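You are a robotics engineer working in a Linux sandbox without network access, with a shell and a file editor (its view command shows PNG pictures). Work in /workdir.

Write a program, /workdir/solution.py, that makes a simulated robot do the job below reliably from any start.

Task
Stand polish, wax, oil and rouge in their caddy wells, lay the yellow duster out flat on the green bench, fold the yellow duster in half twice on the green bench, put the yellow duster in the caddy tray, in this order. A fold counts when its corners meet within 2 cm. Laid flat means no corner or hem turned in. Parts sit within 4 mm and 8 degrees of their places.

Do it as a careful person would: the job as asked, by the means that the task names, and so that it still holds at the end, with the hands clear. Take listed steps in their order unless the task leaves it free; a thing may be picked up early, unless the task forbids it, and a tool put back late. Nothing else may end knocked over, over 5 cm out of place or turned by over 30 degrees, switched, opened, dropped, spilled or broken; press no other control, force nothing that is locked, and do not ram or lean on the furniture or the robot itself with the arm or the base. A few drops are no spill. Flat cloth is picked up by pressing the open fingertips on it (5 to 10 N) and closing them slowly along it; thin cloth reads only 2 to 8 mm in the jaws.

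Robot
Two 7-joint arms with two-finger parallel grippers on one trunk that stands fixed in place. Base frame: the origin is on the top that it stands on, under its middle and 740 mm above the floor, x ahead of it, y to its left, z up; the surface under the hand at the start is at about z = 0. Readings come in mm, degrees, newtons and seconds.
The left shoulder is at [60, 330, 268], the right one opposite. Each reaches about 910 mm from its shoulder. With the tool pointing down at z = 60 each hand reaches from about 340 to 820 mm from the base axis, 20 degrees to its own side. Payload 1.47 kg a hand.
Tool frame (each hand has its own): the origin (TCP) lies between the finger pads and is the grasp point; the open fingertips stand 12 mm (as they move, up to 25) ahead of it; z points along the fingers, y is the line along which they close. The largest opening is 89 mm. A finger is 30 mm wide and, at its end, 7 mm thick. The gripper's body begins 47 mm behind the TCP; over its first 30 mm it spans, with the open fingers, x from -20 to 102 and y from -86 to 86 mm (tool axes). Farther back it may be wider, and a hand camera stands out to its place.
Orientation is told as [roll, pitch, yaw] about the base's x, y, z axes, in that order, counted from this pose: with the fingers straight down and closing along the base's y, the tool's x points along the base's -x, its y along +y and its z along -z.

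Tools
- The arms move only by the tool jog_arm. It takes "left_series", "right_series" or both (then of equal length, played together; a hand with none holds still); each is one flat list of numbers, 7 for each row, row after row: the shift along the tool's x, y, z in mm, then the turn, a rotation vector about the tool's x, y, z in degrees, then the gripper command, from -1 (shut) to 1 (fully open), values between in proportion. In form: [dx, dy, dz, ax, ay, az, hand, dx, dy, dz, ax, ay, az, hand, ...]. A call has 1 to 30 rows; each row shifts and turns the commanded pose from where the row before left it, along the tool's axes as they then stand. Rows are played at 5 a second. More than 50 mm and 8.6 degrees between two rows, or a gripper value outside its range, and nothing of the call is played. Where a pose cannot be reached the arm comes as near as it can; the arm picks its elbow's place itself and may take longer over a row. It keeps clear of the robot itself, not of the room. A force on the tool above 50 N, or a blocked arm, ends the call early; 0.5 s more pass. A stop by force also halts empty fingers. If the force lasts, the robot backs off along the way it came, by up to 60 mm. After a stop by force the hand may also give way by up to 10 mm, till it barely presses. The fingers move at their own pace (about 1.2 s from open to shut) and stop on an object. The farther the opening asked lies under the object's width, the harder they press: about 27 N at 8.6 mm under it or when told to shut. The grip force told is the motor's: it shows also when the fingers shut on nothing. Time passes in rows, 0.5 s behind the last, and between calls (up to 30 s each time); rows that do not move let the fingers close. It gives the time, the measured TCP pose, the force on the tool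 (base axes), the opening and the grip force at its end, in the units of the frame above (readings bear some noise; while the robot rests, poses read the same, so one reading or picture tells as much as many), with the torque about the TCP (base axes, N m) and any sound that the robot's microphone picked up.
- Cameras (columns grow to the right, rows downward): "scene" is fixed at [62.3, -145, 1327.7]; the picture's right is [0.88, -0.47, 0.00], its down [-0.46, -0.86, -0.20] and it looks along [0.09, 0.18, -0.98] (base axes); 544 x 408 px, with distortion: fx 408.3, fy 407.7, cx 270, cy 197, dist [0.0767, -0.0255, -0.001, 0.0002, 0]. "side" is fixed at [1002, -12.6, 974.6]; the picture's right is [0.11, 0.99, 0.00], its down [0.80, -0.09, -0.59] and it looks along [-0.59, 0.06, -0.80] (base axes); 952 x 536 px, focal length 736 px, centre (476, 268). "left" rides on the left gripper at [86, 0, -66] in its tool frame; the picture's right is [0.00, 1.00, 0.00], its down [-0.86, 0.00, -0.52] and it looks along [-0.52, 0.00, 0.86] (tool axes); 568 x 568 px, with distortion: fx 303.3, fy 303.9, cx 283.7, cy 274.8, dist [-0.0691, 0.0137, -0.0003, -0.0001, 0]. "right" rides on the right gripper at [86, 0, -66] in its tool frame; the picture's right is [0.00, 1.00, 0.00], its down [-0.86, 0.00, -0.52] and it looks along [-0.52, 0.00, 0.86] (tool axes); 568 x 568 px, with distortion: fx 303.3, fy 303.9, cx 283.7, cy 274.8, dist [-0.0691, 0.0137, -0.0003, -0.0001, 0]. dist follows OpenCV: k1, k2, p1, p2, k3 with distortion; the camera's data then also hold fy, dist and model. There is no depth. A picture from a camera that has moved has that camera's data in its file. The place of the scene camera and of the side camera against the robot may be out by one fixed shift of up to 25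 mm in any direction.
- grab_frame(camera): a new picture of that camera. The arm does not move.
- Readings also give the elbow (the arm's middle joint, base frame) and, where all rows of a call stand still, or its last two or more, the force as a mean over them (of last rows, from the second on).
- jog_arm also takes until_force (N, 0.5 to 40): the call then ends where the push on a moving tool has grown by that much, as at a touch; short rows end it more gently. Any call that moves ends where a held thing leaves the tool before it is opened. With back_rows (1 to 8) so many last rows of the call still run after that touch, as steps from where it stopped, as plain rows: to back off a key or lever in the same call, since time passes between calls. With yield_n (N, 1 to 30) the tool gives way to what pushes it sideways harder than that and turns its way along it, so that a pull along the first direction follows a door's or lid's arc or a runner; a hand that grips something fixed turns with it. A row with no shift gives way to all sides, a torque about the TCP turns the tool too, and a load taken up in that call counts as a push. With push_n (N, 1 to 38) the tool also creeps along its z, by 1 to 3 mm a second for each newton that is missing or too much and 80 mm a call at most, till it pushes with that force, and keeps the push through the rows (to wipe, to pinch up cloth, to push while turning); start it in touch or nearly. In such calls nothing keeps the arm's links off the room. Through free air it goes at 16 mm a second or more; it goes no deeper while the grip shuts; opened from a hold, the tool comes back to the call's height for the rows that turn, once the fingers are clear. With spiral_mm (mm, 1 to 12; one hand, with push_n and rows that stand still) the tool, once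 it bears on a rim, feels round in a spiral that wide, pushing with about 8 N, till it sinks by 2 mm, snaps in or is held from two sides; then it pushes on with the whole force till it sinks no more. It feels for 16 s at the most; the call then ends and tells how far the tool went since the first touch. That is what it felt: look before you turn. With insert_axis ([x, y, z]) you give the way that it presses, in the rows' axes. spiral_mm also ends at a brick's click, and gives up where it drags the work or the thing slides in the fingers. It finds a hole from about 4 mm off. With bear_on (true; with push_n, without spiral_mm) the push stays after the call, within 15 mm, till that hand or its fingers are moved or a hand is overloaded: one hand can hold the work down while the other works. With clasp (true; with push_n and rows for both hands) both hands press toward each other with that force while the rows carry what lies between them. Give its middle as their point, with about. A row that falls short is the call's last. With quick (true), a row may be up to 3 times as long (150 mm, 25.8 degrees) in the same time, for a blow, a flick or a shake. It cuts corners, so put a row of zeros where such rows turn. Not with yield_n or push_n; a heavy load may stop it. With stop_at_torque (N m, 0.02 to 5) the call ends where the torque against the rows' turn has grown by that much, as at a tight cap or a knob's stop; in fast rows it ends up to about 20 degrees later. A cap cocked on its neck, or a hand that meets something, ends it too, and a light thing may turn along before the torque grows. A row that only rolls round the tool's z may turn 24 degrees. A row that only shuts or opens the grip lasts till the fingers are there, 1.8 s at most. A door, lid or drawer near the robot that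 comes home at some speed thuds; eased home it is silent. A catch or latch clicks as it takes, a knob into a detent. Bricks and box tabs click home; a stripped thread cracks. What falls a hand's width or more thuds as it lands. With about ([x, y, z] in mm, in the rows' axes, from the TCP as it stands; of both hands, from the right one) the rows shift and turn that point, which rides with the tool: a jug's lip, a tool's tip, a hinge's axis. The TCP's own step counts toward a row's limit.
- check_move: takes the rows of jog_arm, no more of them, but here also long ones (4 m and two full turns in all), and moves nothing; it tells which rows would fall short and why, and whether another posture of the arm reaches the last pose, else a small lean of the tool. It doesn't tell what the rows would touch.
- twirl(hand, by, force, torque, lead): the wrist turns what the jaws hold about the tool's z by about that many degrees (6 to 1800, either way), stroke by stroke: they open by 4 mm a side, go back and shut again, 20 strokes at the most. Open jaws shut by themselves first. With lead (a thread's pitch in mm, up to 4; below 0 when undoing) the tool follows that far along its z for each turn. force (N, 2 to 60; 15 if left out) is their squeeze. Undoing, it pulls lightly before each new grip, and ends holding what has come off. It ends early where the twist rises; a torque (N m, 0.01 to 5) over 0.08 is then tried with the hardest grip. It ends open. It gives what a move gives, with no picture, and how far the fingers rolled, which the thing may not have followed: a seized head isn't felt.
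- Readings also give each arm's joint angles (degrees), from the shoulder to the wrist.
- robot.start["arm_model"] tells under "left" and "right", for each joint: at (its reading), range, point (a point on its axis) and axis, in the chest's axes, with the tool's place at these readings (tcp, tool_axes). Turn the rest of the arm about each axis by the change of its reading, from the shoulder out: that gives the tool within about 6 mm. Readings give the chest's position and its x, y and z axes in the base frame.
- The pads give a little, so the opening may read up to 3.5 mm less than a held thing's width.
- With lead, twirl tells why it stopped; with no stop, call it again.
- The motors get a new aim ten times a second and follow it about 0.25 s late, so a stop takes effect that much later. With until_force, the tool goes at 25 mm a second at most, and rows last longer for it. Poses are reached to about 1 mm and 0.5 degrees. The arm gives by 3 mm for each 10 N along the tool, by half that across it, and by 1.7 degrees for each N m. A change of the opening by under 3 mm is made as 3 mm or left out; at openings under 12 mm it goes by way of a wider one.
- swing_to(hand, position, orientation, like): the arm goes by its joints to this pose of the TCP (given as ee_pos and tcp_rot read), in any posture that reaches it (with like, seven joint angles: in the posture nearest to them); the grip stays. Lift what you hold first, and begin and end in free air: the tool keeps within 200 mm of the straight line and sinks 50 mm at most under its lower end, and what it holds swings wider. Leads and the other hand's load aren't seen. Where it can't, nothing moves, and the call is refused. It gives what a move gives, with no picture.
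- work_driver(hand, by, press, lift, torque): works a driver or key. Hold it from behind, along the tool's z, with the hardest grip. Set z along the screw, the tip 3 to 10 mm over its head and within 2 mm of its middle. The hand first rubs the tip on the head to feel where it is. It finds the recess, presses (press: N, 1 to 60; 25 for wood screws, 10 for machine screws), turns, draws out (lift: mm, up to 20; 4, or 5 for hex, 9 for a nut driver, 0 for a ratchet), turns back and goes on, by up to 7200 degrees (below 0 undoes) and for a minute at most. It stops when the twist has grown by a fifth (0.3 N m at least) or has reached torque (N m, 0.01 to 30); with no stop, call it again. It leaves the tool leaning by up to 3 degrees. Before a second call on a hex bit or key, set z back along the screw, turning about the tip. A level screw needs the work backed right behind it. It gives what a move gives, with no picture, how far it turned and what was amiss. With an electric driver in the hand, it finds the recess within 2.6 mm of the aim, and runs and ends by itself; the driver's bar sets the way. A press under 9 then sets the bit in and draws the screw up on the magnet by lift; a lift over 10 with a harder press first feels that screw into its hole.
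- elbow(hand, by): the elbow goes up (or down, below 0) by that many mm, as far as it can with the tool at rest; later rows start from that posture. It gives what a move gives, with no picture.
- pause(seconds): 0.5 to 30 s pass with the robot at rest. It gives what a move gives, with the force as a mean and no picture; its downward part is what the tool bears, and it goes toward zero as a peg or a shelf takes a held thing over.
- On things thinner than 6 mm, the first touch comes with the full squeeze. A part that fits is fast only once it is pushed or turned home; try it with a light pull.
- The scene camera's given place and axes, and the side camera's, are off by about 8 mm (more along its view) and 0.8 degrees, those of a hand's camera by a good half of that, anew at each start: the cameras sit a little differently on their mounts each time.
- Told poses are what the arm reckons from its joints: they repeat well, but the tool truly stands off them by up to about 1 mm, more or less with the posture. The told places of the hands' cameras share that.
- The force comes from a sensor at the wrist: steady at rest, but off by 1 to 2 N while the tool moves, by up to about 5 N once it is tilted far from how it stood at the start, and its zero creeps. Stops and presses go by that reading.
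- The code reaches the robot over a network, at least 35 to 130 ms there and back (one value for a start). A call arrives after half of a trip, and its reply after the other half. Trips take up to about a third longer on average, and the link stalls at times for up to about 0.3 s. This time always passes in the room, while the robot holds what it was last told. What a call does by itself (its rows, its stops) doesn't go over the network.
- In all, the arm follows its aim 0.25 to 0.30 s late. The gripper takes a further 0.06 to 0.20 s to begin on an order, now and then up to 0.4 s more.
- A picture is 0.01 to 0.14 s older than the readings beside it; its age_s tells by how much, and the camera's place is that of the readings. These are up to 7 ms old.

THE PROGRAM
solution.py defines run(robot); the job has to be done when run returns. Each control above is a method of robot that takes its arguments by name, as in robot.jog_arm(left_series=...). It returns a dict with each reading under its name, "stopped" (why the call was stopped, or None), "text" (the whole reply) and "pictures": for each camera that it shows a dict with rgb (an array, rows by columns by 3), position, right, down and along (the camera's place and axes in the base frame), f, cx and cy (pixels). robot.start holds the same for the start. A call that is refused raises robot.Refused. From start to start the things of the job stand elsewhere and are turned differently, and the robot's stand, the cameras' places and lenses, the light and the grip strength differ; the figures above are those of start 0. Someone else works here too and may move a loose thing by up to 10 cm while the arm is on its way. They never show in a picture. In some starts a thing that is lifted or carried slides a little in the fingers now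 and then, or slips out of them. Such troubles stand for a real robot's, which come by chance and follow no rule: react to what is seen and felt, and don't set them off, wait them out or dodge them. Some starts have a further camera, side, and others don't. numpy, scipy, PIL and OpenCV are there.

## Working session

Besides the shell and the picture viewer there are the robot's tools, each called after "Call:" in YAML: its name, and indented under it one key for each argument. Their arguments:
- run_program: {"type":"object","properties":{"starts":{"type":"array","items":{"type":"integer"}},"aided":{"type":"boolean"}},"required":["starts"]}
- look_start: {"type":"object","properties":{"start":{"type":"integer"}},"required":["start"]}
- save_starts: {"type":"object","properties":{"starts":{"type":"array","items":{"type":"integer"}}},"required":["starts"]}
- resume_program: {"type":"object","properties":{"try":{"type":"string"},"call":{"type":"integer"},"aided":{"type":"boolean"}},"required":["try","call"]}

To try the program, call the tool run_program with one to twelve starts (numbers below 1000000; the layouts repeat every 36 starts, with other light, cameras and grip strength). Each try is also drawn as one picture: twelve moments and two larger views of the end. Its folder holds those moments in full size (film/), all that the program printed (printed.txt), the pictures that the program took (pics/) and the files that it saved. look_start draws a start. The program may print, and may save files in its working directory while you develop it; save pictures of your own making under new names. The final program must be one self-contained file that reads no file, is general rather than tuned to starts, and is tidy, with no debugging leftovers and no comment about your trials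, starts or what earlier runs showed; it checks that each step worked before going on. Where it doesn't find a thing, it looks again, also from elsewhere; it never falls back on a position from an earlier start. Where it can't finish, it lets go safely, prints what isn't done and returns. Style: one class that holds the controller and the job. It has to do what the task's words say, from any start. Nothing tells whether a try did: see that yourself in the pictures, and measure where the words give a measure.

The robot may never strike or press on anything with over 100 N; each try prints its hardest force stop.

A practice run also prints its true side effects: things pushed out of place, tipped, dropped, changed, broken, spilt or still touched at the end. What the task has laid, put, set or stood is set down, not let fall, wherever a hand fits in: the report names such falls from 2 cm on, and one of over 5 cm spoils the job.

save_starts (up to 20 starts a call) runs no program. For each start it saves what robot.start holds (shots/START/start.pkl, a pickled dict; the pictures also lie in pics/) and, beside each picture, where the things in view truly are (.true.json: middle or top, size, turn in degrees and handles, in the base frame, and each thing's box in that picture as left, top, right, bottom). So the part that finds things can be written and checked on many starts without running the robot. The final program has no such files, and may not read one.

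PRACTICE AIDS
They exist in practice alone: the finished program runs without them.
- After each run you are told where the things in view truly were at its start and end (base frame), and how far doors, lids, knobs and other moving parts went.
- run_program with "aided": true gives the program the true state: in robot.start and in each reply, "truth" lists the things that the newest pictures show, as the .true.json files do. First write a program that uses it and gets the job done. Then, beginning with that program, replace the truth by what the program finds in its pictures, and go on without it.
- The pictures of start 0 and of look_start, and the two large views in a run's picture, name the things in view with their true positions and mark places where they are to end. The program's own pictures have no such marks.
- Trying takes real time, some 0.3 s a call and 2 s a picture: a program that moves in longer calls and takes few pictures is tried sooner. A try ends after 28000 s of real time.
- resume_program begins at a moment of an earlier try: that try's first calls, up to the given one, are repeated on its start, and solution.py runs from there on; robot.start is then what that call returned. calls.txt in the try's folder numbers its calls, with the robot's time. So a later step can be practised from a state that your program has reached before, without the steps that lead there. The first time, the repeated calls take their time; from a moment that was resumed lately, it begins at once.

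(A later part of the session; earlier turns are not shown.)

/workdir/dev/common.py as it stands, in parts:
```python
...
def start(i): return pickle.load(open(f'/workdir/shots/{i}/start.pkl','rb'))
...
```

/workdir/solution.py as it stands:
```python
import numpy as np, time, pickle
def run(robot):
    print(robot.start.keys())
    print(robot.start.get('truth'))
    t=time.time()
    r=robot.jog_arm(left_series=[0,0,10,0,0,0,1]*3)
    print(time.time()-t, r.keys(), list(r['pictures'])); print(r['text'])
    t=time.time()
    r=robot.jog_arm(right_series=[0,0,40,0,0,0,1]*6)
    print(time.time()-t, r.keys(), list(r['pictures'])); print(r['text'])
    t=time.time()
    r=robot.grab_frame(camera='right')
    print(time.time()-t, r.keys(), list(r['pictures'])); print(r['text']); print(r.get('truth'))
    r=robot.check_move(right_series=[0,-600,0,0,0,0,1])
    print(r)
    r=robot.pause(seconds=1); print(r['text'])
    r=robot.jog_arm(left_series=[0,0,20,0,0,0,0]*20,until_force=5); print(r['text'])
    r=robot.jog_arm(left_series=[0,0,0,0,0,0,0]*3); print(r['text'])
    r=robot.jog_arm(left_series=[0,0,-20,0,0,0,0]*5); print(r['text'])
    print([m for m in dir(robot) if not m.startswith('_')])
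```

```bash
cd /workdir; ls -R runs/003_start0 | head -40; cat runs/003_start0/calls.txt; head -c 9000 runs/003_start0/printed.txt | cut -c1-700 | grep -v chest
```

```text
runs/003_start0:
calls.txt
film
film.png
pics
printed.txt
solution.py

runs/003_start0/film:
00_0s.png
01_0s.png
02_0s.png
03_16s.png
04_16s.png
05_16s.png
06_16s.png
07_16s.png
08_16s.png
09_19s.png
10_19s.png
11_19s.png

runs/003_start0/pics:
000_left.json
000_left.png
000_right.json
000_right.png
000_scene.json
000_scene.png
000_side.json
000_side.png
003_right.json
003_right.png
1 1.2 s jog_arm
2 3.0 s jog_arm
3 3.1 s grab_frame
4 3.2 s check_move
5 4.7 s pause
6 16.3 s jog_arm
7 17.5 s jog_arm
8 19.1 s jog_arm
[{'name': 'small oil bottle', 'centre': [512.0, 170.0, 53.0], 'size': [20.0, 20.0, 88.0], 'yaw': 90.0, 'tilt': 0, 'foot_top_z': [9.0, 97.0]}, {'name': 'brass polish bottle', 'centre': [258.0, 191.0, 57.0], 'size': [38.0, 38.0, 95.0], 'yaw': 72.0, 'tilt': 0, 'foot_top_z': [9.0, 104.0]}, {'name': 'wax tin', 'centre': [365.0, 142.0, 34.0], 'size': [48.0, 48.0, 50.0], 'yaw': -80.0, 'tilt': 0, 'foot_top_z': [9.0, 59.0]}, {'name': 'red rouge bar', 'centre': [310.0, 186.0, 44.0], 'size': [36.0, 24.0, 70.0], 'yaw': 95.0, 'tilt': 0, 'foot_top_z': [9.0, 79.0]}, {'name': 'yellow duster', 'centre': [315.0, -111.0, 21.0], 'corners': [[417.0, -174.0, 5.0], [396.0, -47.0, 10.0], [249.0, -23.0, 2.0], [271.0
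t: 1.2
left_ee_pos: [386.2, 254.5, 303.5]
left_tcp_rot: [0.0, -0.1, 0.1]
left_wrist_force: [0.2, 0.2, 0.1]
left_wrist_torque: [-0.03, 0.03, 0.01]
left_opening: 88.7
left_finger_force: 0.1
left_joint angles: [80.9, -48.5, -46.5, 128.7, -33.0, 89.3, -133.5]
left_elbow: [67.0, 528.8, 489.0]
right_ee_pos: [380.2, -93.6, 329.3]
right_tcp_rot: [0.0, 0.0, 0.0]
right_wrist_force: [-0.1, 0.0, -0.1]
right_wrist_torque: [0.0, -0.01, 0.0]
right_opening: 88.7
right_finger_force: 0.1
right_joint angles: [48.3, -16.0, -10.2, 116.5, -2.9, 79.3, -140.9]
right_elbow: [46.2, -360.0, 563.9]
left joints allow a turn about the tool's z of: [90.0, -350.0]
t: 3.0
left_ee_pos: [386.2, 254.3, 303.7]
left_tcp_rot: [0.0, -0.1, 0.0]
left_wrist_force: [0.2, 0.2, 0.1]
left_wrist_torque: [-0.03, 0.03, 0.01]
left_opening: 88.7
left_finger_force: 0.0
left_joint angles: [80.9, -48.5, -46.4, 128.7, -33.0, 89.3, -133.5]
left_elbow: [67.0, 528.8, 489.0]
right_ee_pos: [380.8, -93.7, 89.4]
right_tcp_rot: [-0.1, 0.1, -0.1]
right_wrist_force: [0.3, 0.0, 0.3]
right_wrist_torque: [-0.01, 0.03, 0.02]
right_opening: 88.7
right_finger_force: 0.0
right_joint angles: [47.1, 0.1, -10.7, 142.4, 0.0, 37.6, -143.6]
right_elbow: [103.0, -298.9, 560.9]
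right joints allow a turn about the tool's z of: [310.0, -30.0]
1.271643877029419 dict_keys(['stopped', 'text', 'taken', 'truth', 'pictures']) ['right']
taken
[{'name': 'small oil bottle', 'centre': [512.0, 170.0, 53.0], 'size': [20.0, 20.0, 88.0], 'yaw': 90.0, 'tilt': 0, 'foot_top_z': [9.0, 97.0]}, {'name': 'brass polish bottle', 'centre': [258.0, 191.0, 57.0], 'size': [38.0, 38.0, 95.0], 'yaw': 72.0, 'tilt': 0, 'foot_top_z': [9.0, 104.0]}, {'name': 'wax tin', 'centre': [365.0, 142.0, 34.0], 'size': [48.0, 48.0, 50.0], 'yaw': -80.0, 'tilt': 0, 'foot_top_z': [9.0, 59.0]}, {'name': 'red rouge bar', 'centre': [310.0, 186.0, 44.0], 'size': [36.0, 24.0, 70.0], 'yaw': 95.0, 'tilt': 0, 'foot_top_z': [9.0, 79.0]}, {'name': 'yellow duster', 'centre': [315.0, -111.0, 21.0], 'corners': [[417.0, -174.0, 5.0], [396.0, -47.0, 10.0], [249.0, -23.0, 2.0], [271.0
{'stopped': None, 'text': 'right hand would fall short: row 1 (row 1: joint 7 at its end (1 is at the shoulder); short by 35.0 mm and 0.0 degrees; another posture of the arm reaches the last pose)', 'right hand would fall short': 'row 1 (row 1: joint 7 at its end (1 is at the shoulder); short by 35.0 mm and 0.0 degrees; another posture of the arm reaches the last pose)', 'truth': [{'name': 'small oil bottle', 'centre': [512.0, 170.0, 53.0], 'size': [20.0, 20.0, 88.0], 'yaw': 90.0, 'tilt': 0, 'foot_top_z': [9.0, 97.0]}, {'name': 'brass polish bottle', 'centre': [258.0, 191.0, 57.0], 'size': [38.0, 38.0, 95.0], 'yaw': 72.0, 'tilt': 0, 'foot_top_z': [9.0, 104.0]}, {'name': 'wax tin', 'centre': 
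t: 4.7
left_ee_pos: [386.2, 254.3, 303.7]
left_tcp_rot: [0.0, -0.1, 0.0]
left_wrist_force: [0.0, 0.3, 0.0]
left_mean force: [0.14, 0.21, 0.12]
left_wrist_torque: [-0.04, 0.0, 0.0]
left_opening: 88.7
left_finger_force: 0.0
left_joint angles: [80.9, -48.5, -46.4, 128.7, -33.0, 89.3, -133.5]
left_elbow: [67.0, 528.8, 489.0]
right_ee_pos: [380.6, -93.8, 89.4]
right_tcp_rot: [0.0, 0.0, 0.0]
right_wrist_force: [0.1, 0.0, -0.1]
right_mean force: [0.03, -0.01, -0.01]
right_wrist_torque: [-0.01, 0.01, 0.01]
right_opening: 88.7
right_finger_force: 0.1
right_joint angles: [47.1, 0.0, -10.7, 142.6, 0.0, 37.4, -143.6]
right_elbow: [101.9, -299.1, 561.0]
t: 16.3
left_ee_pos: [386.1, 254.4, 37.4]
left_tcp_rot: [0.2, 0.0, 0.0]
left_wrist_force: [-0.2, 0.2, 1.3]
left_wrist_torque: [0.02, 0.04, 0.0]
left_opening: 44.4
left_finger_force: 0.8
left_joint angles: [97.7, -36.4, -91.9, 151.9, -58.8, 44.2, -124.8]
left_elbow: [136.0, 496.1, 502.9]
right_ee_pos: [380.6, -93.8, 89.3]
right_tcp_rot: [0.0, 0.0, 0.0]
right_wrist_force: [-0.2, -0.1, 0.0]
right_wrist_torque: [0.01, -0.05, 0.01]
right_opening: 88.7
right_finger_force: 0.2
right_joint angles: [47.1, 0.0, -10.7, 142.6, 0.0, 37.4, -143.6]
right_elbow: [101.9, -299.1, 561.0]
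left joints allow a turn about the tool's z of: [60.0, -340.0]
stopped in row 14 (left hand): the force on the tool changed by as much as was asked; the commanded pose now lies on the row's line, as far along as the tool got
t: 17.5
left_ee_pos: [386.1, 254.5, 37.5]
left_tcp_rot: [0.1, 0.0, 0.0]
left_wrist_force: 
```

View /workdir/runs/003_start0/film.png

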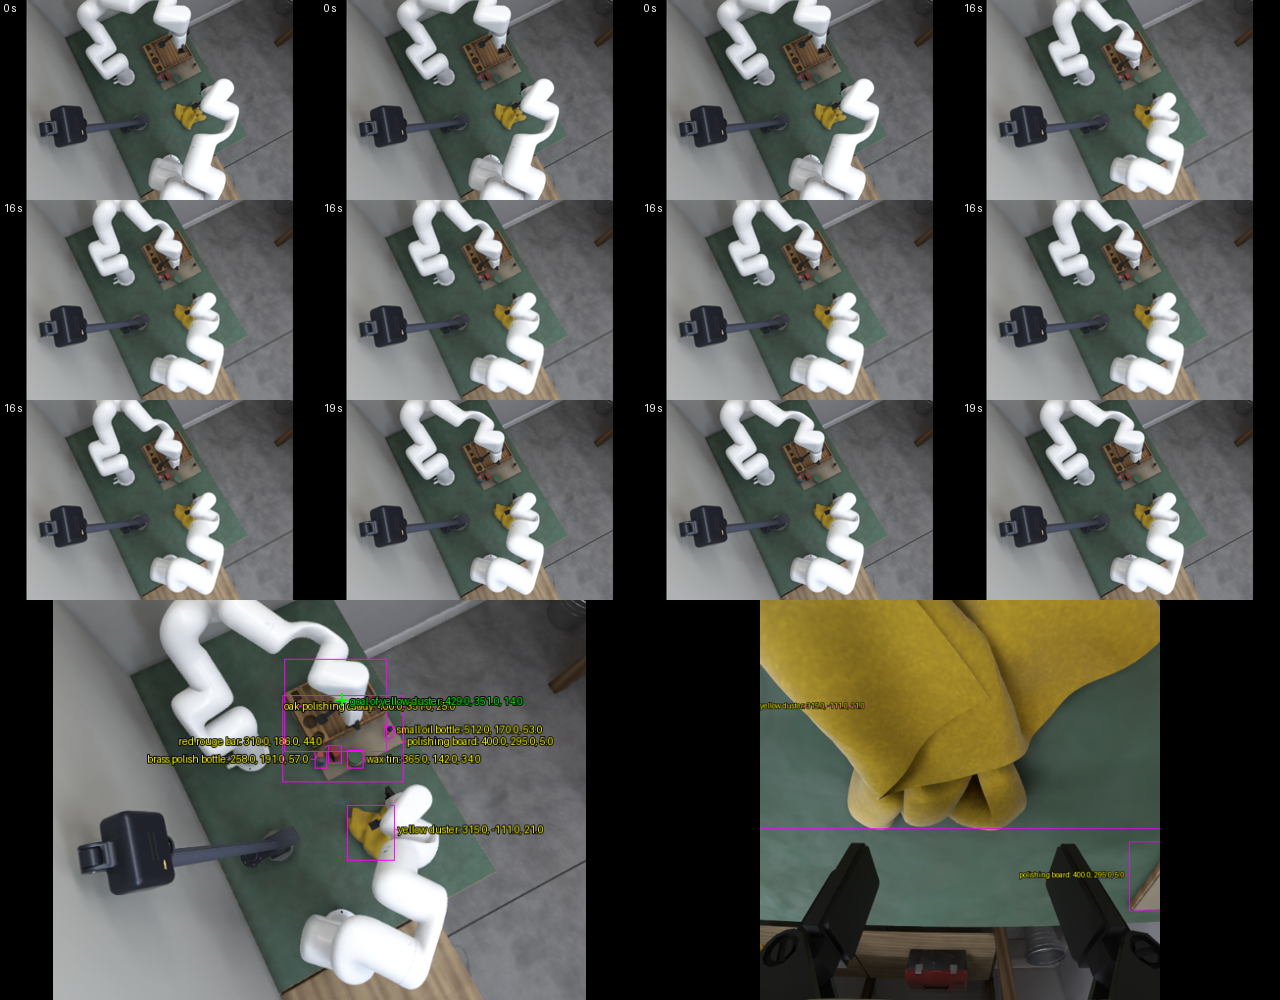

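```bash
cd /workdir; grep -n "dict_keys" runs/003_start0/printed.txt | cut -c1-900; cat runs/003_start0/pics/003_right.json; ls runs runs/003_start0/pics; python3 - <<'E'
import pickle,numpy as np
from scipy.spatial.transform import Rotation as R
d=pickle.load(open('shots/0/start.pkl','rb'))
for h in ['left','right']:
    m=d['arm_model'][h]
    P=np.array(m['point']);A=np.array(m['axis']);q=np.array(m['at'])
    # zero pose
    Rm=np.eye(3);t=np.zeros(3)
    for i in range(7):
        p=Rm@P[i]+t;a=Rm@A[i]
        print(h,i,p.round(1),a.round(3))
        Ri=R.from_rotvec(a/np.linalg.norm(a)*np.radians(-q[i])).as_matrix()
        Rm=Ri@Rm;t=Ri@(t-p)+p
    print(Rm@np.array(m['tcp'])+t, (Rm@np.array(m['tool_axes']).T).round(3))
E
```

```text
1:dict_keys(['stopped', 'text', 't', 'left_ee_pos', 'left_tcp_rot', 'left_wrist_force', 'left_wrist_torque', 'left_opening', 'left_finger_force', 'left_joint angles', 'left_elbow', 'right_ee_pos', 'right_tcp_rot', 'right_wrist_force', 'right_wrist_torque', 'right_opening', 'right_finger_force', 'right_joint angles', 'right_elbow', 'chest position', 'chest axes', 'truth', 'pictures', 'arm_model'])
3:2.003394603729248 dict_keys(['stopped', 'text', 't', 'left_ee_pos', 'left_tcp_rot', 'left_wrist_force', 'left_wrist_torque', 'left_opening', 'left_finger_force', 'left_joint angles', 'left_elbow', 'right_ee_pos', 'right_tcp_rot', 'right_wrist_force', 'right_wrist_torque', 'right_opening', 'right_finger_force', 'right_joint angles', 'right_elbow', "left joints allow a turn about the tool's z of", 'chest position', 'chest axes', 'truth', 'pictures']) []
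24:2.883310079574585 dict_keys(['stopped', 'text', 't', 'left_ee_pos', 'left_tcp_rot', 'left_wrist_force', 'left_wrist_torque', 'left_opening', 'left_finger_force', 'left_joint angles', 'left_elbow', 'right_ee_pos', 'right_tcp_rot', 'right_wrist_force', 'right_wrist_torque', 'right_opening', 'right_finger_force', 'right_joint angles', 'right_elbow', "right joints allow a turn about the tool's z of", 'chest position', 'chest axes', 'truth', 'pictures']) []
45:1.271643877029419 dict_keys(['stopped', 'text', 'taken', 'truth', 'pictures']) ['right']
{"position": [294.6, -95.0, 156.2], "right": [0.0017, 1.0, -0.0015], "down": [0.8574, -0.0007, 0.5147], "along": [0.5147, -0.0022, -0.8574], "f": 303.3, "cx": 283.7, "cy": 274.8, "fy": 303.9, "dist": [-0.0691, 0.0137, -0.0003, -0.0001, 0], "model": "radial", "age_s": 0.129}runs:
003_start0

runs/003_start0/pics:
000_left.json
000_left.png
000_right.json
000_right.png
000_scene.json
000_scene.png
000_side.json
000_side.png
003_right.json
003_right.png
left 0 [ 60. 330.   0.] [ 0.  0. -1.]
left 1 [ 60. 330.   0.] [-0.  1.  0.]
left 2 [ 60.  330.  293.1] [-0.  0. -1.]
left 3 [112.5 330.  293. ] [-0.  1. -0.]
left 4 [ 35.  330.  635.5] [ 0.  0. -1.]
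left 5 [ 35.  330.  635.5] [-0.  1.  0.]
left 6 [-41.  330.  732.5] [-0. -0. -1.]
[-41.01584389 329.95930444 882.25061951] [[-1.  0.  0.]
 [-0. -1.  0.]
 [ 0.  0.  1.]]
right 0 [  60. -330.    0.] [0. 0. 1.]
right 1 [  60. -330.    0.] [-0.  1.  0.]
right 2 [  60. -330.  293.] [-0.  0.  1.]
right 3 [ 112.5 -330.   293. ] [ 0.  1. -0.]
right 4 [  35.  -329.9  635.5] [0. 0. 1.]
right 5 [  35.  -329.9  635.5] [-0.  1. -0.]
right 6 [ -41.  -330.   732.5] [-0. -0.  1.]
[ -40.99466782 -330.02194027  882.2864695 ] [[-1. -0. -0.]
 [ 0. -1. -0.]
 [-0. -0.  1.]]
```

```bash
mkdir -p /workdir/exp; cd /workdir/exp; cat > base.py <<'E'
import numpy as np, cv2, time, pickle
from scipy.spatial.transform import Rotation

HANDS = ("left", "right")
DOWN = np.diag([-1.0, 1.0, -1.0])
SHOULDER = {"left": np.array([60.0, 330.0]), "right": np.array([60.0, -330.0])}
FULL = 88.7

def rot(v):
    return Rotation.from_rotvec(np.asarray(v, float), degrees=True).as_matrix()

def tool(yaw=0.0, pitch=0.0, roll=0.0):
    """pitch>0 swings the fingers toward the camera side (camera then looks more straight down)."""
    return rot([0, 0, yaw]) @ rot([0, pitch, 0]) @ rot([roll, 0, 0]) @ DOWN

class Base:
    def __init__(self, robot):
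        self.robot = robot
        self.now = dict(robot.start)
        self.grip = {h: FULL if robot.start[h + "_opening"] > 80 else (0 if robot.start[h + "_opening"] < 10 else robot.start[h + "_opening"]) for h in HANDS}
        self.n = 0
        self.t0 = time.time()
    def call(self, name, **kw):
        r = getattr(self.robot, name)(**kw)
        self.n += 1
        self.now.update(r)
        return r
    def log(self, *a):
        print("[%d %.0fs %.0fr]" % (self.n, self.now["t"], time.time() - self.t0), *a)
    def pos(self, h): return np.array(self.now[h + "_ee_pos"], float)
    def ori(self, h): return Rotation.from_euler("xyz", self.now[h + "_tcp_rot"], degrees=True).as_matrix() @ DOWN
    def force(self, h): return np.array(self.now[h + "_wrist_force"], float)
    @staticmethod
    def split(R):
        z = -R[:, 2]
        axis = np.cross([0, 0, 1.0], z)
        s = np.linalg.norm(axis)
        swing = axis / max(s, 1e-9) * np.degrees(np.arctan2(s, z[2]))
        T = rot(-swing) @ R @ DOWN
        return swing, np.degrees(np.arctan2(T[1, 0], T[0, 0]))
    @staticmethod
    def azimuth(h, p, R):
        w = p - 247 * R[:, 2]
        d = w[:2] - SHOULDER[h]
        return np.degrees(np.arctan2(d[1], d[0]))
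    def leg(self, h, p0, R0, p1, R1, j7, free):
        s0, y0 = self.split(R0); s1, y1 = self.split(R1)
        sign = 1 if h == "left" else -1
        daz = self.azimuth(h, p1, R1) - self.azimuth(h, p0, R0)
        dy = (y1 - y0 + 180) % 360 - 180
        if free and abs(dy) > 5:
            dy = min((dy, dy - 360, dy + 360), key=lambda d: max(abs(j7 + sign * (d - daz)) - 170, 0) * 10 + abs(d))
        f = lambda u: (p0 + u * (p1 - p0), rot(s0 + u * (s1 - s0)) @ rot([0, 0, y0 + u * dy]) @ DOWN)
        ang = np.hypot(dy, np.linalg.norm(s1 - s0)) * 1.0
        return f, np.linalg.norm(p1 - p0), ang, j7 + sign * (dy - daz)
    def rows(self, paths, step=45.0, turn=8.0, free=True):
        """paths: {hand: [(pos|None, R|None, grip|None[, rows]), ...]}"""
        cur = {h: [self.pos(h), self.ori(h), self.grip[h], self.now[h + "_joint angles"][6]] for h in paths}
        out = {h: [] for h in paths}
        for k in range(max(len(v) for v in paths.values())):
            legs, n = {}, 1
            for h, path in paths.items():
                w = tuple(path[k]) + (None,) * 3 if k < len(path) else (None,) * 4
                p0, R0, g0, j7 = cur[h]
                p1 = p0 if w[0] is None else np.asarray(w[0], float)
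                R1 = R0 if w[1] is None else w[1]
                g1 = g0 if w[2] is None else w[2]
                f, d, a, j7 = self.leg(h, p0, R0, p1, R1, j7, free)
                n = max(n, int(np.ceil(d / step - 1e-6)), int(np.ceil(a / turn - 1e-6)), w[3] or 1)
                legs[h] = (f, g0 if w[3] else g1, g1)
                cur[h] = [p1, R1, g1, j7]
            for h, (f, g0, g1) in legs.items():
                for i in range(n):
                    (pa, Ra), (pb, Rb) = f(i / n), f((i + 1) / n)
                    g = g0 + (g1 - g0) * (i + 1) / n
                    out[h].append([*(Ra.T @ (pb - pa)), *Rotation.from_matrix(Ra.T @ Rb).as_rotvec(degrees=True), float(np.clip(2 * g / FULL - 1, -1, 1))])
        return out, {h: c[2] for h, c in cur.items()}
    def move(self, paths, step=45.0, turn=8.0, free=True, **kw):
        out, grips = self.rows(paths, step, turn, free)
        self.grip.update(grips)
        n = len(next(iter(out.values())))
        for i in range(0, n, 30):
            r = self.call("jog_arm", **{h + "_series": [float(x) for row in v[i:i + 30] for x in row] for h, v in out.items()}, **kw)
            if r["stopped"]:
                if "until_force" not in kw: self.log("STOPPED", r["stopped"])
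                break
        else:
            for h, path in paths.items():
                ps = [w[0] for w in path if w[0] is not None]
                if ps and np.linalg.norm(self.pos(h) - ps[-1]) > 4: self.log("SHORT", h, self.pos(h), np.round(ps[-1]), self.now[h + "_joint angles"], r["text"][-200:].split("\n")[-1])
        return r
    def go(self, h, p=None, R=None, g=None, **kw):
        return self.move({h: [(p, R, g)]}, **kw)
    def snap(self, cam):
        r = self.call("grab_frame", camera=cam)
        return r["pictures"][cam]
    def tr(self, name):
        for t in self.now.get("truth") or []:
            if name in t["name"]: return t
    def corners(self):
        return np.array(self.tr("duster")["own_corners"])
    def info(self, tag=""):
        t = self.tr("duster")
        c = np.array(t["own_corners"]) if t else None
        self.log(tag, t and (np.round(c).astype(int).tolist(), "top", t["top_z"], "open", t["lies_open"]), "jaws", [self.now[h + "_opening"] for h in HANDS], "F", [self.now[h + "_wrist_force"] for h in HANDS])
    @staticmethod
    def cam_pose(eye, target, yaw):
        """tool pose that puts the camera at eye, looking at target; yaw: heading of picture-down."""
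        eye = np.asarray(eye, float)
        a = np.asarray(target, float) - eye; a /= np.linalg.norm(a)
        r = np.array([-np.sin(np.radians(yaw)), np.cos(np.radians(yaw)), 0]); r -= a * (r @ a); r /= np.linalg.norm(r)
        d = np.cross(a, r)
        C = np.array([[0, 1, 0], [-0.857, 0, -0.515], [-0.515, 0, 0.857]]).T
        R = np.column_stack([r, d, a]) @ C.T
        R = Rotation.from_matrix(R).as_matrix()
        return eye - R @ [86, 0, -66], R
    @staticmethod
    def tipz(g):
        return 25 - 13 * (g / FULL) ** 2.6
    def pinch(self, pts, g=40, push=7, z0=None, nclose=8):
        """pts: {hand: (xy, R)}"""
        self.move({h: [([*xy, 110], R, g), ([*xy, z0 or 45], None, None)] for h, (xy, R) in pts.items()})
        for h, (xy, R) in pts.items():
            self.go(h, [*xy, 15], until_force=4, step=5)
            self.log("touch", h, self.pos(h), self.force(h))
        for h, (xy, R) in pts.items():
            self.move({h: [(None, None, None, 2), (None, None, 0, nclose), (None, None, None, 3)]}, push_n=push)
            self.log("pinched", h, self.pos(h), self.force(h), self.now[h + "_opening"], self.now[h + "_finger_force"])
E
cat > e1.py <<'E'
def run(robot):
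    b = Base(robot)
    b.info("start")
    c = b.corners()
    t = b.tr("duster")
    xy = np.array(t["centre"][:2])
    pl, Rl = b.cam_pose([400, 280, 330], [380, -130, 230], -90)
    b.go("left", [420, 300, 330], tool(0))
    b.pinch({"right": (xy, tool(-90))}, g=50, z0=70)
    b.go("right", [380, -150, 420], step=30)
    b.snap("side"); b.info("hung")
    b.move({"right": [([520, -20, 420], None, None), ([520, -20, 300], None, None), ([250, -200, 40], None, None)]}, step=25)
    b.snap("side"); b.info("dragged")
    b.move({"right": [(None, None, 60, 4), ([250, -200, 150], None, None), b.cam_pose([380, -130, 450], [380, -130, 0], -90)]})
    b.snap("right"); b.snap("side"); b.info("laid")
    for k in range(2):
        c = b.corners(); cen = np.array(b.tr("duster")["centre"])
        i = np.argmax(c[:, :2] @ [0.83, 0.55])
        d = cen[:2] - c[i, :2]; d /= np.linalg.norm(d)
        yaw = np.degrees(np.arctan2(d[1], d[0])) + 90
        yaw = (yaw + 230) % 180 - 230
        b.pinch({"right": (c[i, :2] + 22 * d, tool(yaw))}, g=36)
        b.snap("right"); b.info("pinch")
        p = b.pos("right")
        b.move({"right": [([p[0] - 30, p[1] - 20, 150], None, None), ([420, -100, 480], None, None)]}, step=30)
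        b.snap("side"); b.snap("right"); b.info("hung")
        b.move({"right": [([520, -20, 480], None, None), ([520, -20, 420], None, None), ([230, -200, 40], None, None)]}, step=25)
        b.snap("side"); b.info("dragged")
        b.move({"right": [(None, None, 60, 4), ([230, -200, 150], None, None), b.cam_pose([380, -130, 450], [380, -130, 0], -90)]})
        b.snap("right"); b.snap("side"); b.info("laid")
E
cat base.py e1.py > ../solution.py
```

```text
(no output)
```

Call:
run_program:
  starts: [0,2,5,15]
  aided: true

```text
start 0: the program ran to its end; ended at 75 s after 35 calls; force stops 0; side effects: none; picture: runs/004_start0/film.png
truly, at the start (base frame, mm): small oil bottle middle [512.0, 170.0, 53.0], turned 90.0 degrees; brass polish bottle middle [258.0, 191.0, 57.0], turned 72.0 degrees; wax tin middle [365.0, 142.0, 34.0], turned -80.0 degrees; red rouge bar middle [310.0, 186.0, 44.0], turned 95.0 degrees; yellow duster middle [315.0, -111.0, 21.0], its own corners [[371.0, -63.0, 1.0], [417.0, -174.0, 5.0], [308.0, -81.0, 41.0], [298.0, -28.0, 12.0]], 22% lying open; green bench top [200.0, 195.0, 0.0], turned -90.0 degrees; caddy tray top [429.0, 351.0, 14.0], turned 90.0 degrees; oak polishing caddy middle [400.0, 351.0, 25.0], turned 90.0 degrees; polishing board middle [400.0, 295.0, 5.0], turned 90.0 degrees
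truly, at the end (base frame, mm): small oil bottle middle [512.0, 170.0, 53.0], turned 90.0 degrees; brass polish bottle middle [258.0, 191.0, 57.0], turned 72.0 degrees; wax tin middle [365.0, 142.0, 34.0], turned -80.0 degrees; red rouge bar middle [310.0, 186.0, 44.0], turned 95.0 degrees; yellow duster middle [549.0, -43.0, 8.0], its own corners [[541.0, -103.0, 1.0], [588.0, 19.0, -111.0], [553.0, 53.0, 2.0], [468.0, -40.0, 1.0]], 26% lying open; green bench top [200.0, 195.0, 0.0], turned -90.0 degrees; caddy tray top [429.0, 351.0, 14.0], turned 90.0 degrees; oak polishing caddy middle [400.0, 351.0, 25.0], turned 90.0 degrees; polishing board middle [400.0, 295.0, 5.0], turned 90.0 degrees
3r] hung ([[393, -88, 250], [414, -167, 190], [378, -123, 400], [364, -77, 230]], 'top', 416.0, 'open', 0.13) jaws [88.7, 6.0] F [[0.0, 0.3, 0.2], [-0.1, 0.2, -0.6]]
[8 27s 88r] dragged ([[357, -94, 12], [403, -122, 25], [248, -171, 24], [333, -41, 4]], 'top', 71.0, 'open', 0.22) jaws [88.7, 5.6] F [[0.1, 0.3, 0.3], [0.2, 0.2, 1.7]]
[11 31s 103r] laid ([[372, -89, 1], [407, -113, 26], [215, -186, 1], [327, -36, 2]], 'top', 59.0, 'open', 0.25) jaws [88.7, 60.0] F [[0.2, 0.2, 0.1], [0.4, 0.4, -0.7]]
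[13 35s 112r] touch right [ 389.2 -123.7   27.2] [-0.3 -0.2  2.1]
[14 40s 128r] pinched right [ 389.6 -123.6   27.3] [-2.1 -0.9  7.8] 10.9 26.8
[15 40s 130r] pinch ([[380, -76, 1], [386, -110, 23], [215, -186, 1], [325, -33, 1]], 'top', 55.0, 'open', 0.27) jaws [88.7, 10.9] F [[0.3, 0.3, 0.1], [-2.1, -0.9, 7.8]]
[18 44s 149r] hung ([[473, -140, 156], [420, -98, 475], [468, -54, 152], [413, -80, 16]], 'top', 475.0, 'open', 0.13) jaws [88.7, 10.4] F [[0.1, 0.1, 0.2], [-0.1, 0.1, -0.5]]
[19 47s 156r] SHORT right [505.7 -30.9 479.7] [ 230 -200   40] [35.8, 35.9, -8.1, 21.2, 5.9, 122.7, -89.9] chest axes: [[1.0, 0.0, 0.0], [0.0, 1.0, 0.0], [0.0, 0.0, 1.0]]
[20 47s 158r] dragged ([[527, -109, 159], [509, -28, 477], [566, -16, 154], [477, -36, 16]], 'top', 477.0, 'open', 0.14) jaws [88.7, 10.4] F [[0.2, 0.3, 0.2], [-0.2, 0.2, -0.5]]
[23 53s 174r] laid ([[521, -94, 1], [617, -35, -85], [571, 1, 1], [475, -12, 1]], 'top', 77.0, 'open', 0.24) jaws [88.7, 60.4] F [[0.1, 0.0, 0.1], [0.6, 0.6, -0.8]]
[25 58s 185r] touch right [596.5 -33.5  28.1] [-0.4  0.2  2.4]
[26 62s 198r] pinched right [597.4 -33.1  27.2] [-0.1 -0.3  7.7] 2.4 26.7
[27 62s 200r] pinch ([[527, -99, 1], [644, -18, -76], [572, 2, 1], [474, -12, 1]], 'top', 56.0, 'open', 0.24) jaws [88.7, 2.4] F [[0.2, 0.1, 0.3], [-0.1, -0.3, 7.7]]
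[30 67s 215r] hung ([[444, -138, 258], [457, -85, 363], [472, -60, 225], [396, -131, 161]], 'top', 467.0, 'open', 0.15) jaws [88.7, 2.4] F [[0.2, 0.0, 0.1], [-0.1, 0.4, -0.2]]
[31 69s 221r] SHORT right [506.6 -32.4 478.7] [ 230 -200   40] [38.1, 37.9, -20.9, 18.3, 15.5, 124.3, -58.7] chest axes: [[1.0, 0.0, 0.0], [0.0, 1.0, 0.0], [0.0, 0.0, 1.0]]
[32 69s 223r] dragged ([[531, -77, 260], [542, -17, 364], [552, 6, 225], [485, -82, 164]], 'top', 469.0, 'open', 0.14) jaws [88.7, 2.4] F [[0.2, 0.0, 0.2], [0.2, 0.1, -0.1]]
[35 75s 235r] laid ([[541, -103, 1], [588, 19, -111], [553, 53, 2], [468, -40, 1]], 'top', 58.0, 'open', 0.26) jaws [88.7, 60.4] F [[0.2, 0.2, -0.1], [0.6, 0.7, -0.4]]

start 2: the program ran to its end; ended at 71 s after 36 calls; force stops 0; side effects: none; picture: runs/004_start2/film.png
truly, at the start (base frame, mm): small oil bottle middle [512.0, 170.0, 53.0], turned 90.0 degrees; brass polish bottle middle [265.0, 141.0, 57.0], turned -102.0 degrees; wax tin middle [391.0, 175.0, 34.0], turned 163.0 degrees; red rouge bar middle [255.0, 199.0, 44.0], turned -48.0 degrees; yellow duster middle [359.0, -45.0, 24.0], its own corners [[392.0, 4.0, 1.0], [470.0, -76.0, 1.0], [328.0, -20.0, 64.0], [330.0, 35.0, 1.0]], 21% lying open; green bench top [200.0, 195.0, 0.0], turned -90.0 degrees; caddy tray top [429.0, 351.0, 14.0], turned 90.0 degrees; oak polishing caddy middle [400.0, 351.0, 25.0], turned 90.0 degrees; polishing board middle [400.0, 295.0, 5.0], turned 90.0 degrees
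truly, at the end (base frame, mm): small oil bottle middle [512.0, 170.0, 53.0], turned 90.0 degrees; brass polish bottle middle [265.0, 141.0, 57.0], turned -102.0 degrees; wax tin middle [391.0, 175.0, 34.0], turned 163.0 degrees; red rouge bar middle [255.0, 199.0, 44.0], turned -48.0 degrees; yellow duster middle [517.0, -15.0, 25.0], its own corners [[584.0, -8.0, 1.0], [568.0, -9.0, 1.0], [548.0, -70.0, 1.0], [527.0, 77.0, 1.0]], 19% lying open; green bench top [200.0, 195.0, 0.0], turned -90.0 degrees; caddy tray top [429.0, 351.0, 14.0], turned 90.0 degrees; oak polishing caddy middle [400.0, 351.0, 25.0], turned 90.0 degrees; polishing board middle [400.0, 295.0, 5.0], turned 90.0 degrees
pen', 0.41) jaws [88.8, 9.6] F [[0.3, 0.2, -0.1], [-0.3, 0.2, 0.5]]
[11 27s 74r] laid ([[549, -55, 1], [412, -105, 1], [201, -194, 1], [406, 17, 1]], 'top', 34.0, 'open', 0.42) jaws [88.8, 60.0] F [[0.3, 0.2, -0.2], [-0.4, 0.6, -0.1]]
[13 31s 84r] touch right [528.3 -62.   27. ] [0.5 0.9 1.4]
[14 37s 99r] pinched right [528.9 -61.8  26.7] [-0.8  0.9  6.8] 0.0 22.8
[15 37s 101r] pinch ([[539, -59, 1], [416, -100, 1], [217, -206, 1], [403, 23, 1]], 'top', 32.0, 'open', 0.4) jaws [88.8, 0.0] F [[0.0, 0.4, -0.2], [-0.8, 0.9, 6.8]]
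[16 38s 103r] STOPPED stopped in row 3 (right hand): the held thing left the tool; the commanded pose is now the measured one
[18 38s 106r] hung ([[544, -50, 1], [416, -100, 1], [217, -206, 1], [403, 23, 1]], 'top', 32.0, 'open', 0.41) jaws [88.8, 0.0] F [[0.2, 0.2, -0.2], [-0.3, 0.3, -0.2]]
[20 45s 113r] SHORT right [ 381.6 -107.8  280.7] [ 230 -200   40] [48.4, -17.4, -12.3, 125.6, -3.6, 71.2, -72.6] chest axes: [[1.0, 0.0, 0.0], [0.0, 1.0, 0.0], [0.0, 0.0, 1.0]]
[21 45s 114r] dragged ([[544, -50, 1], [416, -100, 1], [217, -206, 1], [403, 23, 1]], 'top', 32.0, 'open', 0.41) jaws [88.8, 0.0] F [[0.2, 0.0, -0.2], [-0.4, 0.8, -0.1]]
[24 50s 121r] laid ([[544, -50, 1], [416, -100, 1], [217, -206, 1], [403, 23, 1]], 'top', 32.0, 'open', 0.41) jaws [88.8, 60.0] F [[0.3, 0.1, -0.2], [-0.4, 0.3, 0.9]]
[26 54s 127r] touch right [524.3 -58.2  26.9] [0.1 0.3 1.9]
[27 59s 142r] pinched right [525.7 -58.   26.8] [-0.7  0.   7.2] 2.0 28.1
[28 59s 144r] pinch ([[538, -52, 1], [423, -96, 1], [233, -213, 1], [400, 29, 1]], 'top', 32.0, 'open', 0.39) jaws [88.8, 2.0] F [[0.3, 0.3, -0.2], [-0.7, 0.0, 7.2]]
[29 63s 160r] SHORT right [422.1 -97.2 476.4] [ 420 -100  480] [57.6, -2.6, -23.8, 78.0, -0.9, 104.0, -79.5] chest axes: [[1.0, 0.0, 0.0], [0.0, 1.0, 0.0], [0.0, 0.0, 1.0]]
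[31 63s 164r] hung ([[463, -83, 419], [469, -107, 237], [464, -131, 105], [417, -25, 193]], 'top', 475.0, 'open', 0.13) jaws [88.8, 2.0] F [[0.3, 0.4, -0.1], [0.4, 0.2, -0.3]]
[32 65s 172r] SHORT right [506.9 -31.9 479.5] [ 230 -200   40] [40.2, 37.7, -29.4, 19.4, 21.6, 124.2, -84.3] chest axes: [[1.0, 0.0, 0.0], [0.0, 1.0, 0.0], [0.0, 0.0, 1.0]]
[33 65s 173r] dragged ([[546, -18, 420], [545, -60, 239], [526, -94, 109], [516, 17, 195]], 'top', 478.0, 'open', 0.14) jaws [88.8, 2.0] F [[0.3, 0.4, -0.1], [0.0, 0.8, 0.0]]
[36 71s 185r] laid ([[584, -8, 1], [568, -9, 1], [548, -70, 1], [527, 77, 1]], 'top', 81.0, 'open', 0.19) jaws [88.8, 60.4] F [[0.2, 0.4, -0.1], [-0.2, 0.3, 0.8]]

start 5: the program ran to its end; ended at 70 s after 35 calls; force stops 0; side effects: none; picture: runs/004_start5/film.png
truly, at the start (base frame, mm): small oil bottle middle [512.0, 120.0, 53.0], turned 90.0 degrees; brass polish bottle middle [262.0, 148.0, 57.0], turned -36.0 degrees; wax tin middle [363.0, 139.0, 34.0], turned -15.0 degrees; red rouge bar middle [456.0, 94.0, 44.0], turned -45.0 degrees; yellow duster middle [333.0, -62.0, 22.0], its own corners [[355.0, -3.0, 1.0], [451.0, -48.0, 1.0], [312.0, -40.0, 55.0], [294.0, -10.0, 5.0]], 21% lying open; green bench top [200.0, 145.0, 0.0], turned -90.0 degrees; caddy tray top [429.0, 301.0, 14.0], turned 90.0 degrees; oak polishing caddy middle [400.0, 301.0, 25.0], turned 90.0 degrees; polishing board middle [400.0, 245.0, 5.0], turned 90.0 degrees
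truly, at the end (base frame, mm): small oil bottle middle [512.0, 120.0, 53.0], turned 90.0 degrees; brass polish bottle middle [262.0, 148.0, 57.0], turned -36.0 degrees; wax tin middle [363.0, 139.0, 34.0], turned -15.0 degrees; red rouge bar middle [456.0, 94.0, 44.0], turned -45.0 degrees; yellow duster middle [520.0, -85.0, 18.0], its own corners [[519.0, -268.0, 5.0], [436.0, -76.0, 3.0], [524.0, 8.0, 1.0], [557.0, -152.0, 30.0]], 30% lying open; green bench top [200.0, 145.0, 0.0], turned -90.0 degrees; caddy tray top [429.0, 301.0, 14.0], turned 90.0 degrees; oak polishing caddy middle [400.0, 301.0, 25.0], turned 90.0 degrees; polishing board middle [400.0, 245.0, 5.0], turned 90.0 degrees
d ([[531, -93, 31], [477, -125, 2], [230, -189, 30], [459, -24, 31]], 'top', 54.0, 'open', 0.3) jaws [88.8, 60.0] F [[0.0, -0.1, -0.2], [0.7, 0.4, -0.7]]
[13 31s 80r] touch right [508.6 -92.   30.3] [0.3 0.  1.4]
[14 36s 101r] pinched right [510.7 -92.1  29.9] [ 1.1 -0.3  6.2] 1.6 23.1
[15 36s 103r] pinch ([[542, -79, 11], [491, -127, 2], [234, -198, 28], [476, -46, 35]], 'top', 49.0, 'open', 0.31) jaws [88.8, 1.6] F [[-0.2, 0.1, 0.0], [1.1, -0.3, 6.2]]
[16 40s 122r] SHORT right [419.5 -98.6 475.7] [ 420 -100  480] [34.8, -2.7, -1.9, 78.4, -0.2, 104.3, -56.3] chest axes: [[1.0, 0.0, 0.0], [0.0, 1.0, 0.0], [0.0, 0.0, 1.0]]
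[18 40s 125r] hung ([[432, -105, 276], [445, -92, 342], [406, -153, 110], [455, -71, 305]], 'top', 460.0, 'open', 0.14) jaws [88.8, 1.6] F [[-0.2, 0.0, -0.1], [0.1, 0.1, -0.2]]
[19 42s 131r] SHORT right [505.8 -32.1 478.4] [ 230 -200   40] [34.1, 36.8, -1.2, 19.5, 0.7, 123.6, -55.6] chest axes: [[1.0, 0.0001, 0.0], [-0.0001, 1.0, 0.0], [0.0, 0.0, 1.0]]
[20 42s 133r] dragged ([[513, -40, 279], [531, -27, 345], [469, -89, 114], [541, -6, 308]], 'top', 463.0, 'open', 0.15) jaws [88.8, 1.6] F [[-0.1, 0.0, -0.1], [-0.2, 0.1, -0.7]]
[23 49s 147r] laid ([[520, -24, 12], [528, -38, 30], [455, -53, 1], [567, 9, 15]], 'top', 71.0, 'open', 0.22) jaws [88.8, 59.6] F [[-0.1, -0.2, 0.0], [0.3, 0.5, -0.2]]
[25 54s 158r] touch right [545.3   5.1  32.7] [0.2 0.1 1.1]
[26 57s 175r] pinched right [546.    5.9  30.8] [-0.9 -0.2  6.1] 2.4 23.2
[27 57s 177r] pinch ([[527, -25, 1], [530, -30, 11], [450, -61, 1], [556, 7, 3]], 'top', 49.0, 'open', 0.24) jaws [88.8, 2.4] F [[0.0, 0.0, -0.1], [-0.9, -0.2, 6.1]]
[28 61s 195r] SHORT right [ 418.3 -101.1  476.2] [ 420 -100  480] [54.6, -3.1, -20.7, 78.6, -1.3, 104.5, -67.3] chest axes: [[1.0, 0.0, 0.0], [0.0, 1.0, 0.0], [0.0, 0.0, 1.0]]
[30 61s 198r] hung ([[406, -141, 401], [344, -101, 343], [421, -77, 167], [407, -141, 392]], 'top', 471.0, 'open', 0.14) jaws [88.8, 2.4] F [[0.2, -0.1, 0.2], [-0.2, 0.2, -0.5]]
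[31 64s 204r] SHORT right [504.7 -32.9 479.8] [ 230 -200   40] [40.8, 36.0, -26.5, 22.3, 18.1, 123.2, -71.8] chest axes: [[1.0, 0.0, 0.0], [0.0, 1.0, 0.0], [0.0, 0.0, 1.0]]
[32 64s 206r] dragged ([[486, -74, 407], [418, -4, 345], [483, -32, 171], [487, -74, 399]], 'top', 475.0, 'open', 0.13) jaws [88.8, 2.4] F [[0.2, -0.3, 0.1], [-0.3, 0.1, -0.2]]
[35 70s 217r] laid ([[519, -268, 5], [436, -76, 3], [524, 8, 1], [557, -152, 30]], 'top', 66.0, 'open', 0.3) jaws [88.8, 60.4] F [[0.1, 0.1, 0.0], [0.7, 0.0, -0.4]]

start 15: the program ran to its end; ended at 81 s after 35 calls; force stops 0; side effects: none; picture: runs/004_start15/film.png
truly, at the start (base frame, mm): small oil bottle middle [512.0, 170.0, 53.0], turned 90.0 degrees; brass polish bottle middle [285.0, 143.0, 57.0], turned 84.0 degrees; wax tin middle [384.0, 145.0, 34.0], turned 14.0 degrees; red rouge bar middle [447.0, 135.0, 44.0], turned 71.0 degrees; yellow duster middle [334.0, -107.0, 22.0], its own corners [[373.0, -59.0, 1.0], [444.0, -151.0, 4.0], [326.0, -74.0, 48.0], [310.0, -32.0, 1.0]], 21% lying open; green bench top [200.0, 195.0, 0.0], turned -90.0 degrees; caddy tray top [429.0, 351.0, 14.0], turned 90.0 degrees; polishing board middle [400.0, 295.0, 5.0], turned 90.0 degrees; oak polishing caddy middle [400.0, 351.0, 25.0], turned 90.0 degrees
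truly, at the end (base frame, mm): small oil bottle middle [512.0, 170.0, 53.0], turned 90.0 degrees; brass polish bottle middle [285.0, 143.0, 57.0], turned 84.0 degrees; wax tin middle [384.0, 145.0, 34.0], turned 14.0 degrees; red rouge bar middle [447.0, 135.0, 44.0], turned 71.0 degrees; yellow duster middle [511.0, -41.0, 19.0], its own corners [[523.0, 8.0, 12.0], [418.0, -138.0, 1.0], [524.0, -51.0, 1.0], [570.0, -22.0, 20.0]], 27% lying open; green bench top [200.0, 195.0, 0.0], turned -90.0 degrees; caddy tray top [429.0, 351.0, 14.0], turned 90.0 degrees; oak polishing caddy middle [400.0, 351.0, 25.0], turned 90.0 degrees; polishing board middle [400.0, 295.0, 5.0], turned 90.0 degrees
 laid ([[315, -84, 1], [412, -163, 1], [241, -168, 10], [342, -109, 1]], 'top', 58.0, 'open', 0.24) jaws [88.8, 59.6] F [[0.2, -0.1, 0.0], [1.1, 1.4, 1.2]]
[13 35s 100r] touch right [ 391.7 -168.3   27.3] [ 0.  -0.1  2.2]
[14 39s 115r] pinched right [ 393.5 -167.8   27.5] [0.6 0.3 6.4] 2.2 27.6
[15 39s 117r] pinch ([[316, -82, 1], [396, -165, 0], [238, -171, 7], [342, -108, 1]], 'top', 59.0, 'open', 0.23) jaws [88.8, 2.2] F [[0.1, -0.1, -0.1], [0.6, 0.3, 6.4]]
[16 43s 136r] SHORT right [421.5 -99.6 476. ] [ 420 -100  480] [31.7, -2.5, 0.9, 78.3, -0.2, 104.1, -72.6] chest axes: [[1.0, 0.0, 0.0], [0.0, 1.0, 0.0], [0.0, 0.0, 1.0]]
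[18 43s 139r] hung ([[392, -27, 214], [450, -111, 423], [406, -153, 183], [473, -100, 68]], 'top', 463.0, 'open', 0.13) jaws [88.8, 2.2] F [[0.2, -0.1, -0.1], [-0.3, -0.1, -0.6]]
[19 45s 146r] SHORT right [506.8 -31.  478.7] [ 230 -200   40] [33.4, 34.7, 1.9, 23.5, -1.6, 121.5, -71.0] chest axes: [[1.0, 0.0001, 0.0], [-0.0001, 1.0, 0.0], [0.0, 0.0, 1.0]]
[20 45s 147r] dragged ([[492, 19, 217], [536, -42, 427], [474, -109, 187], [553, -46, 69]], 'top', 465.0, 'open', 0.13) jaws [88.8, 2.2] F [[0.2, 0.0, -0.1], [-0.2, -0.1, -0.1]]
[23 52s 160r] laid ([[495, 51, 5], [415, -52, 36], [443, -100, 1], [542, -29, 1]], 'top', 68.0, 'open', 0.25) jaws [88.8, 60.3] F [[0.2, 0.1, -0.1], [1.0, 1.2, 1.3]]
[25 57s 171r] touch right [494.8  28.9  30. ] [ 0.4 -0.5  2.1]
[26 67s 207r] pinched right [495.4  29.7  29. ] [ 0.4 -0.9  7.7] 4.1 9.3
[27 67s 209r] pinch ([[494, 57, 1], [425, -47, 27], [444, -100, 1], [542, -29, 1]], 'top', 49.0, 'open', 0.25) jaws [88.8, 4.1] F [[0.3, 0.0, 0.0], [0.4, -0.9, 7.7]]
[28 71s 222r] SHORT right [421.6 -98.8 476.2] [ 420 -100  480] [36.8, -2.6, -4.2, 78.3, 0.1, 104.0, 37.0] chest axes: [[1.0, 0.0, 0.0], [0.0, 1.0, 0.0], [0.0, 0.0, 1.0]]
[30 71s 225r] hung ([[446, -93, 405], [375, -158, 252], [435, -111, 201], [442, -37, 302]], 'top', 471.0, 'open', 0.17) jaws [88.8, 3.3] F [[0.3, 0.0, -0.2], [0.0, -0.1, -0.4]]
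[31 73s 231r] SHORT right [505.6 -31.3 479. ] [ 230 -200   40] [34.5, 37.8, -3.7, 17.7, 3.0, 124.2, 37.7] chest axes: [[1.0, 0.0, 0.0], [0.0, 1.0, 0.0], [0.0, 0.0, 1.0]]
[32 73s 233r] dragged ([[530, -36, 402], [464, -99, 255], [528, -52, 203], [541, 24, 301]], 'top', 473.0, 'open', 0.18) jaws [88.8, 3.7] F [[0.4, -0.1, -0.1], [-0.4, -0.5, 0.6]]
[35 80s 244r] laid ([[523, 8, 12], [418, -138, 1], [524, -51, 1], [570, -22, 20]], 'top', 69.0, 'open', 0.27) jaws [88.8, 59.9] F [[0.3, 0.0, -0.1], [1.0, 0.8, 1.2]]
```

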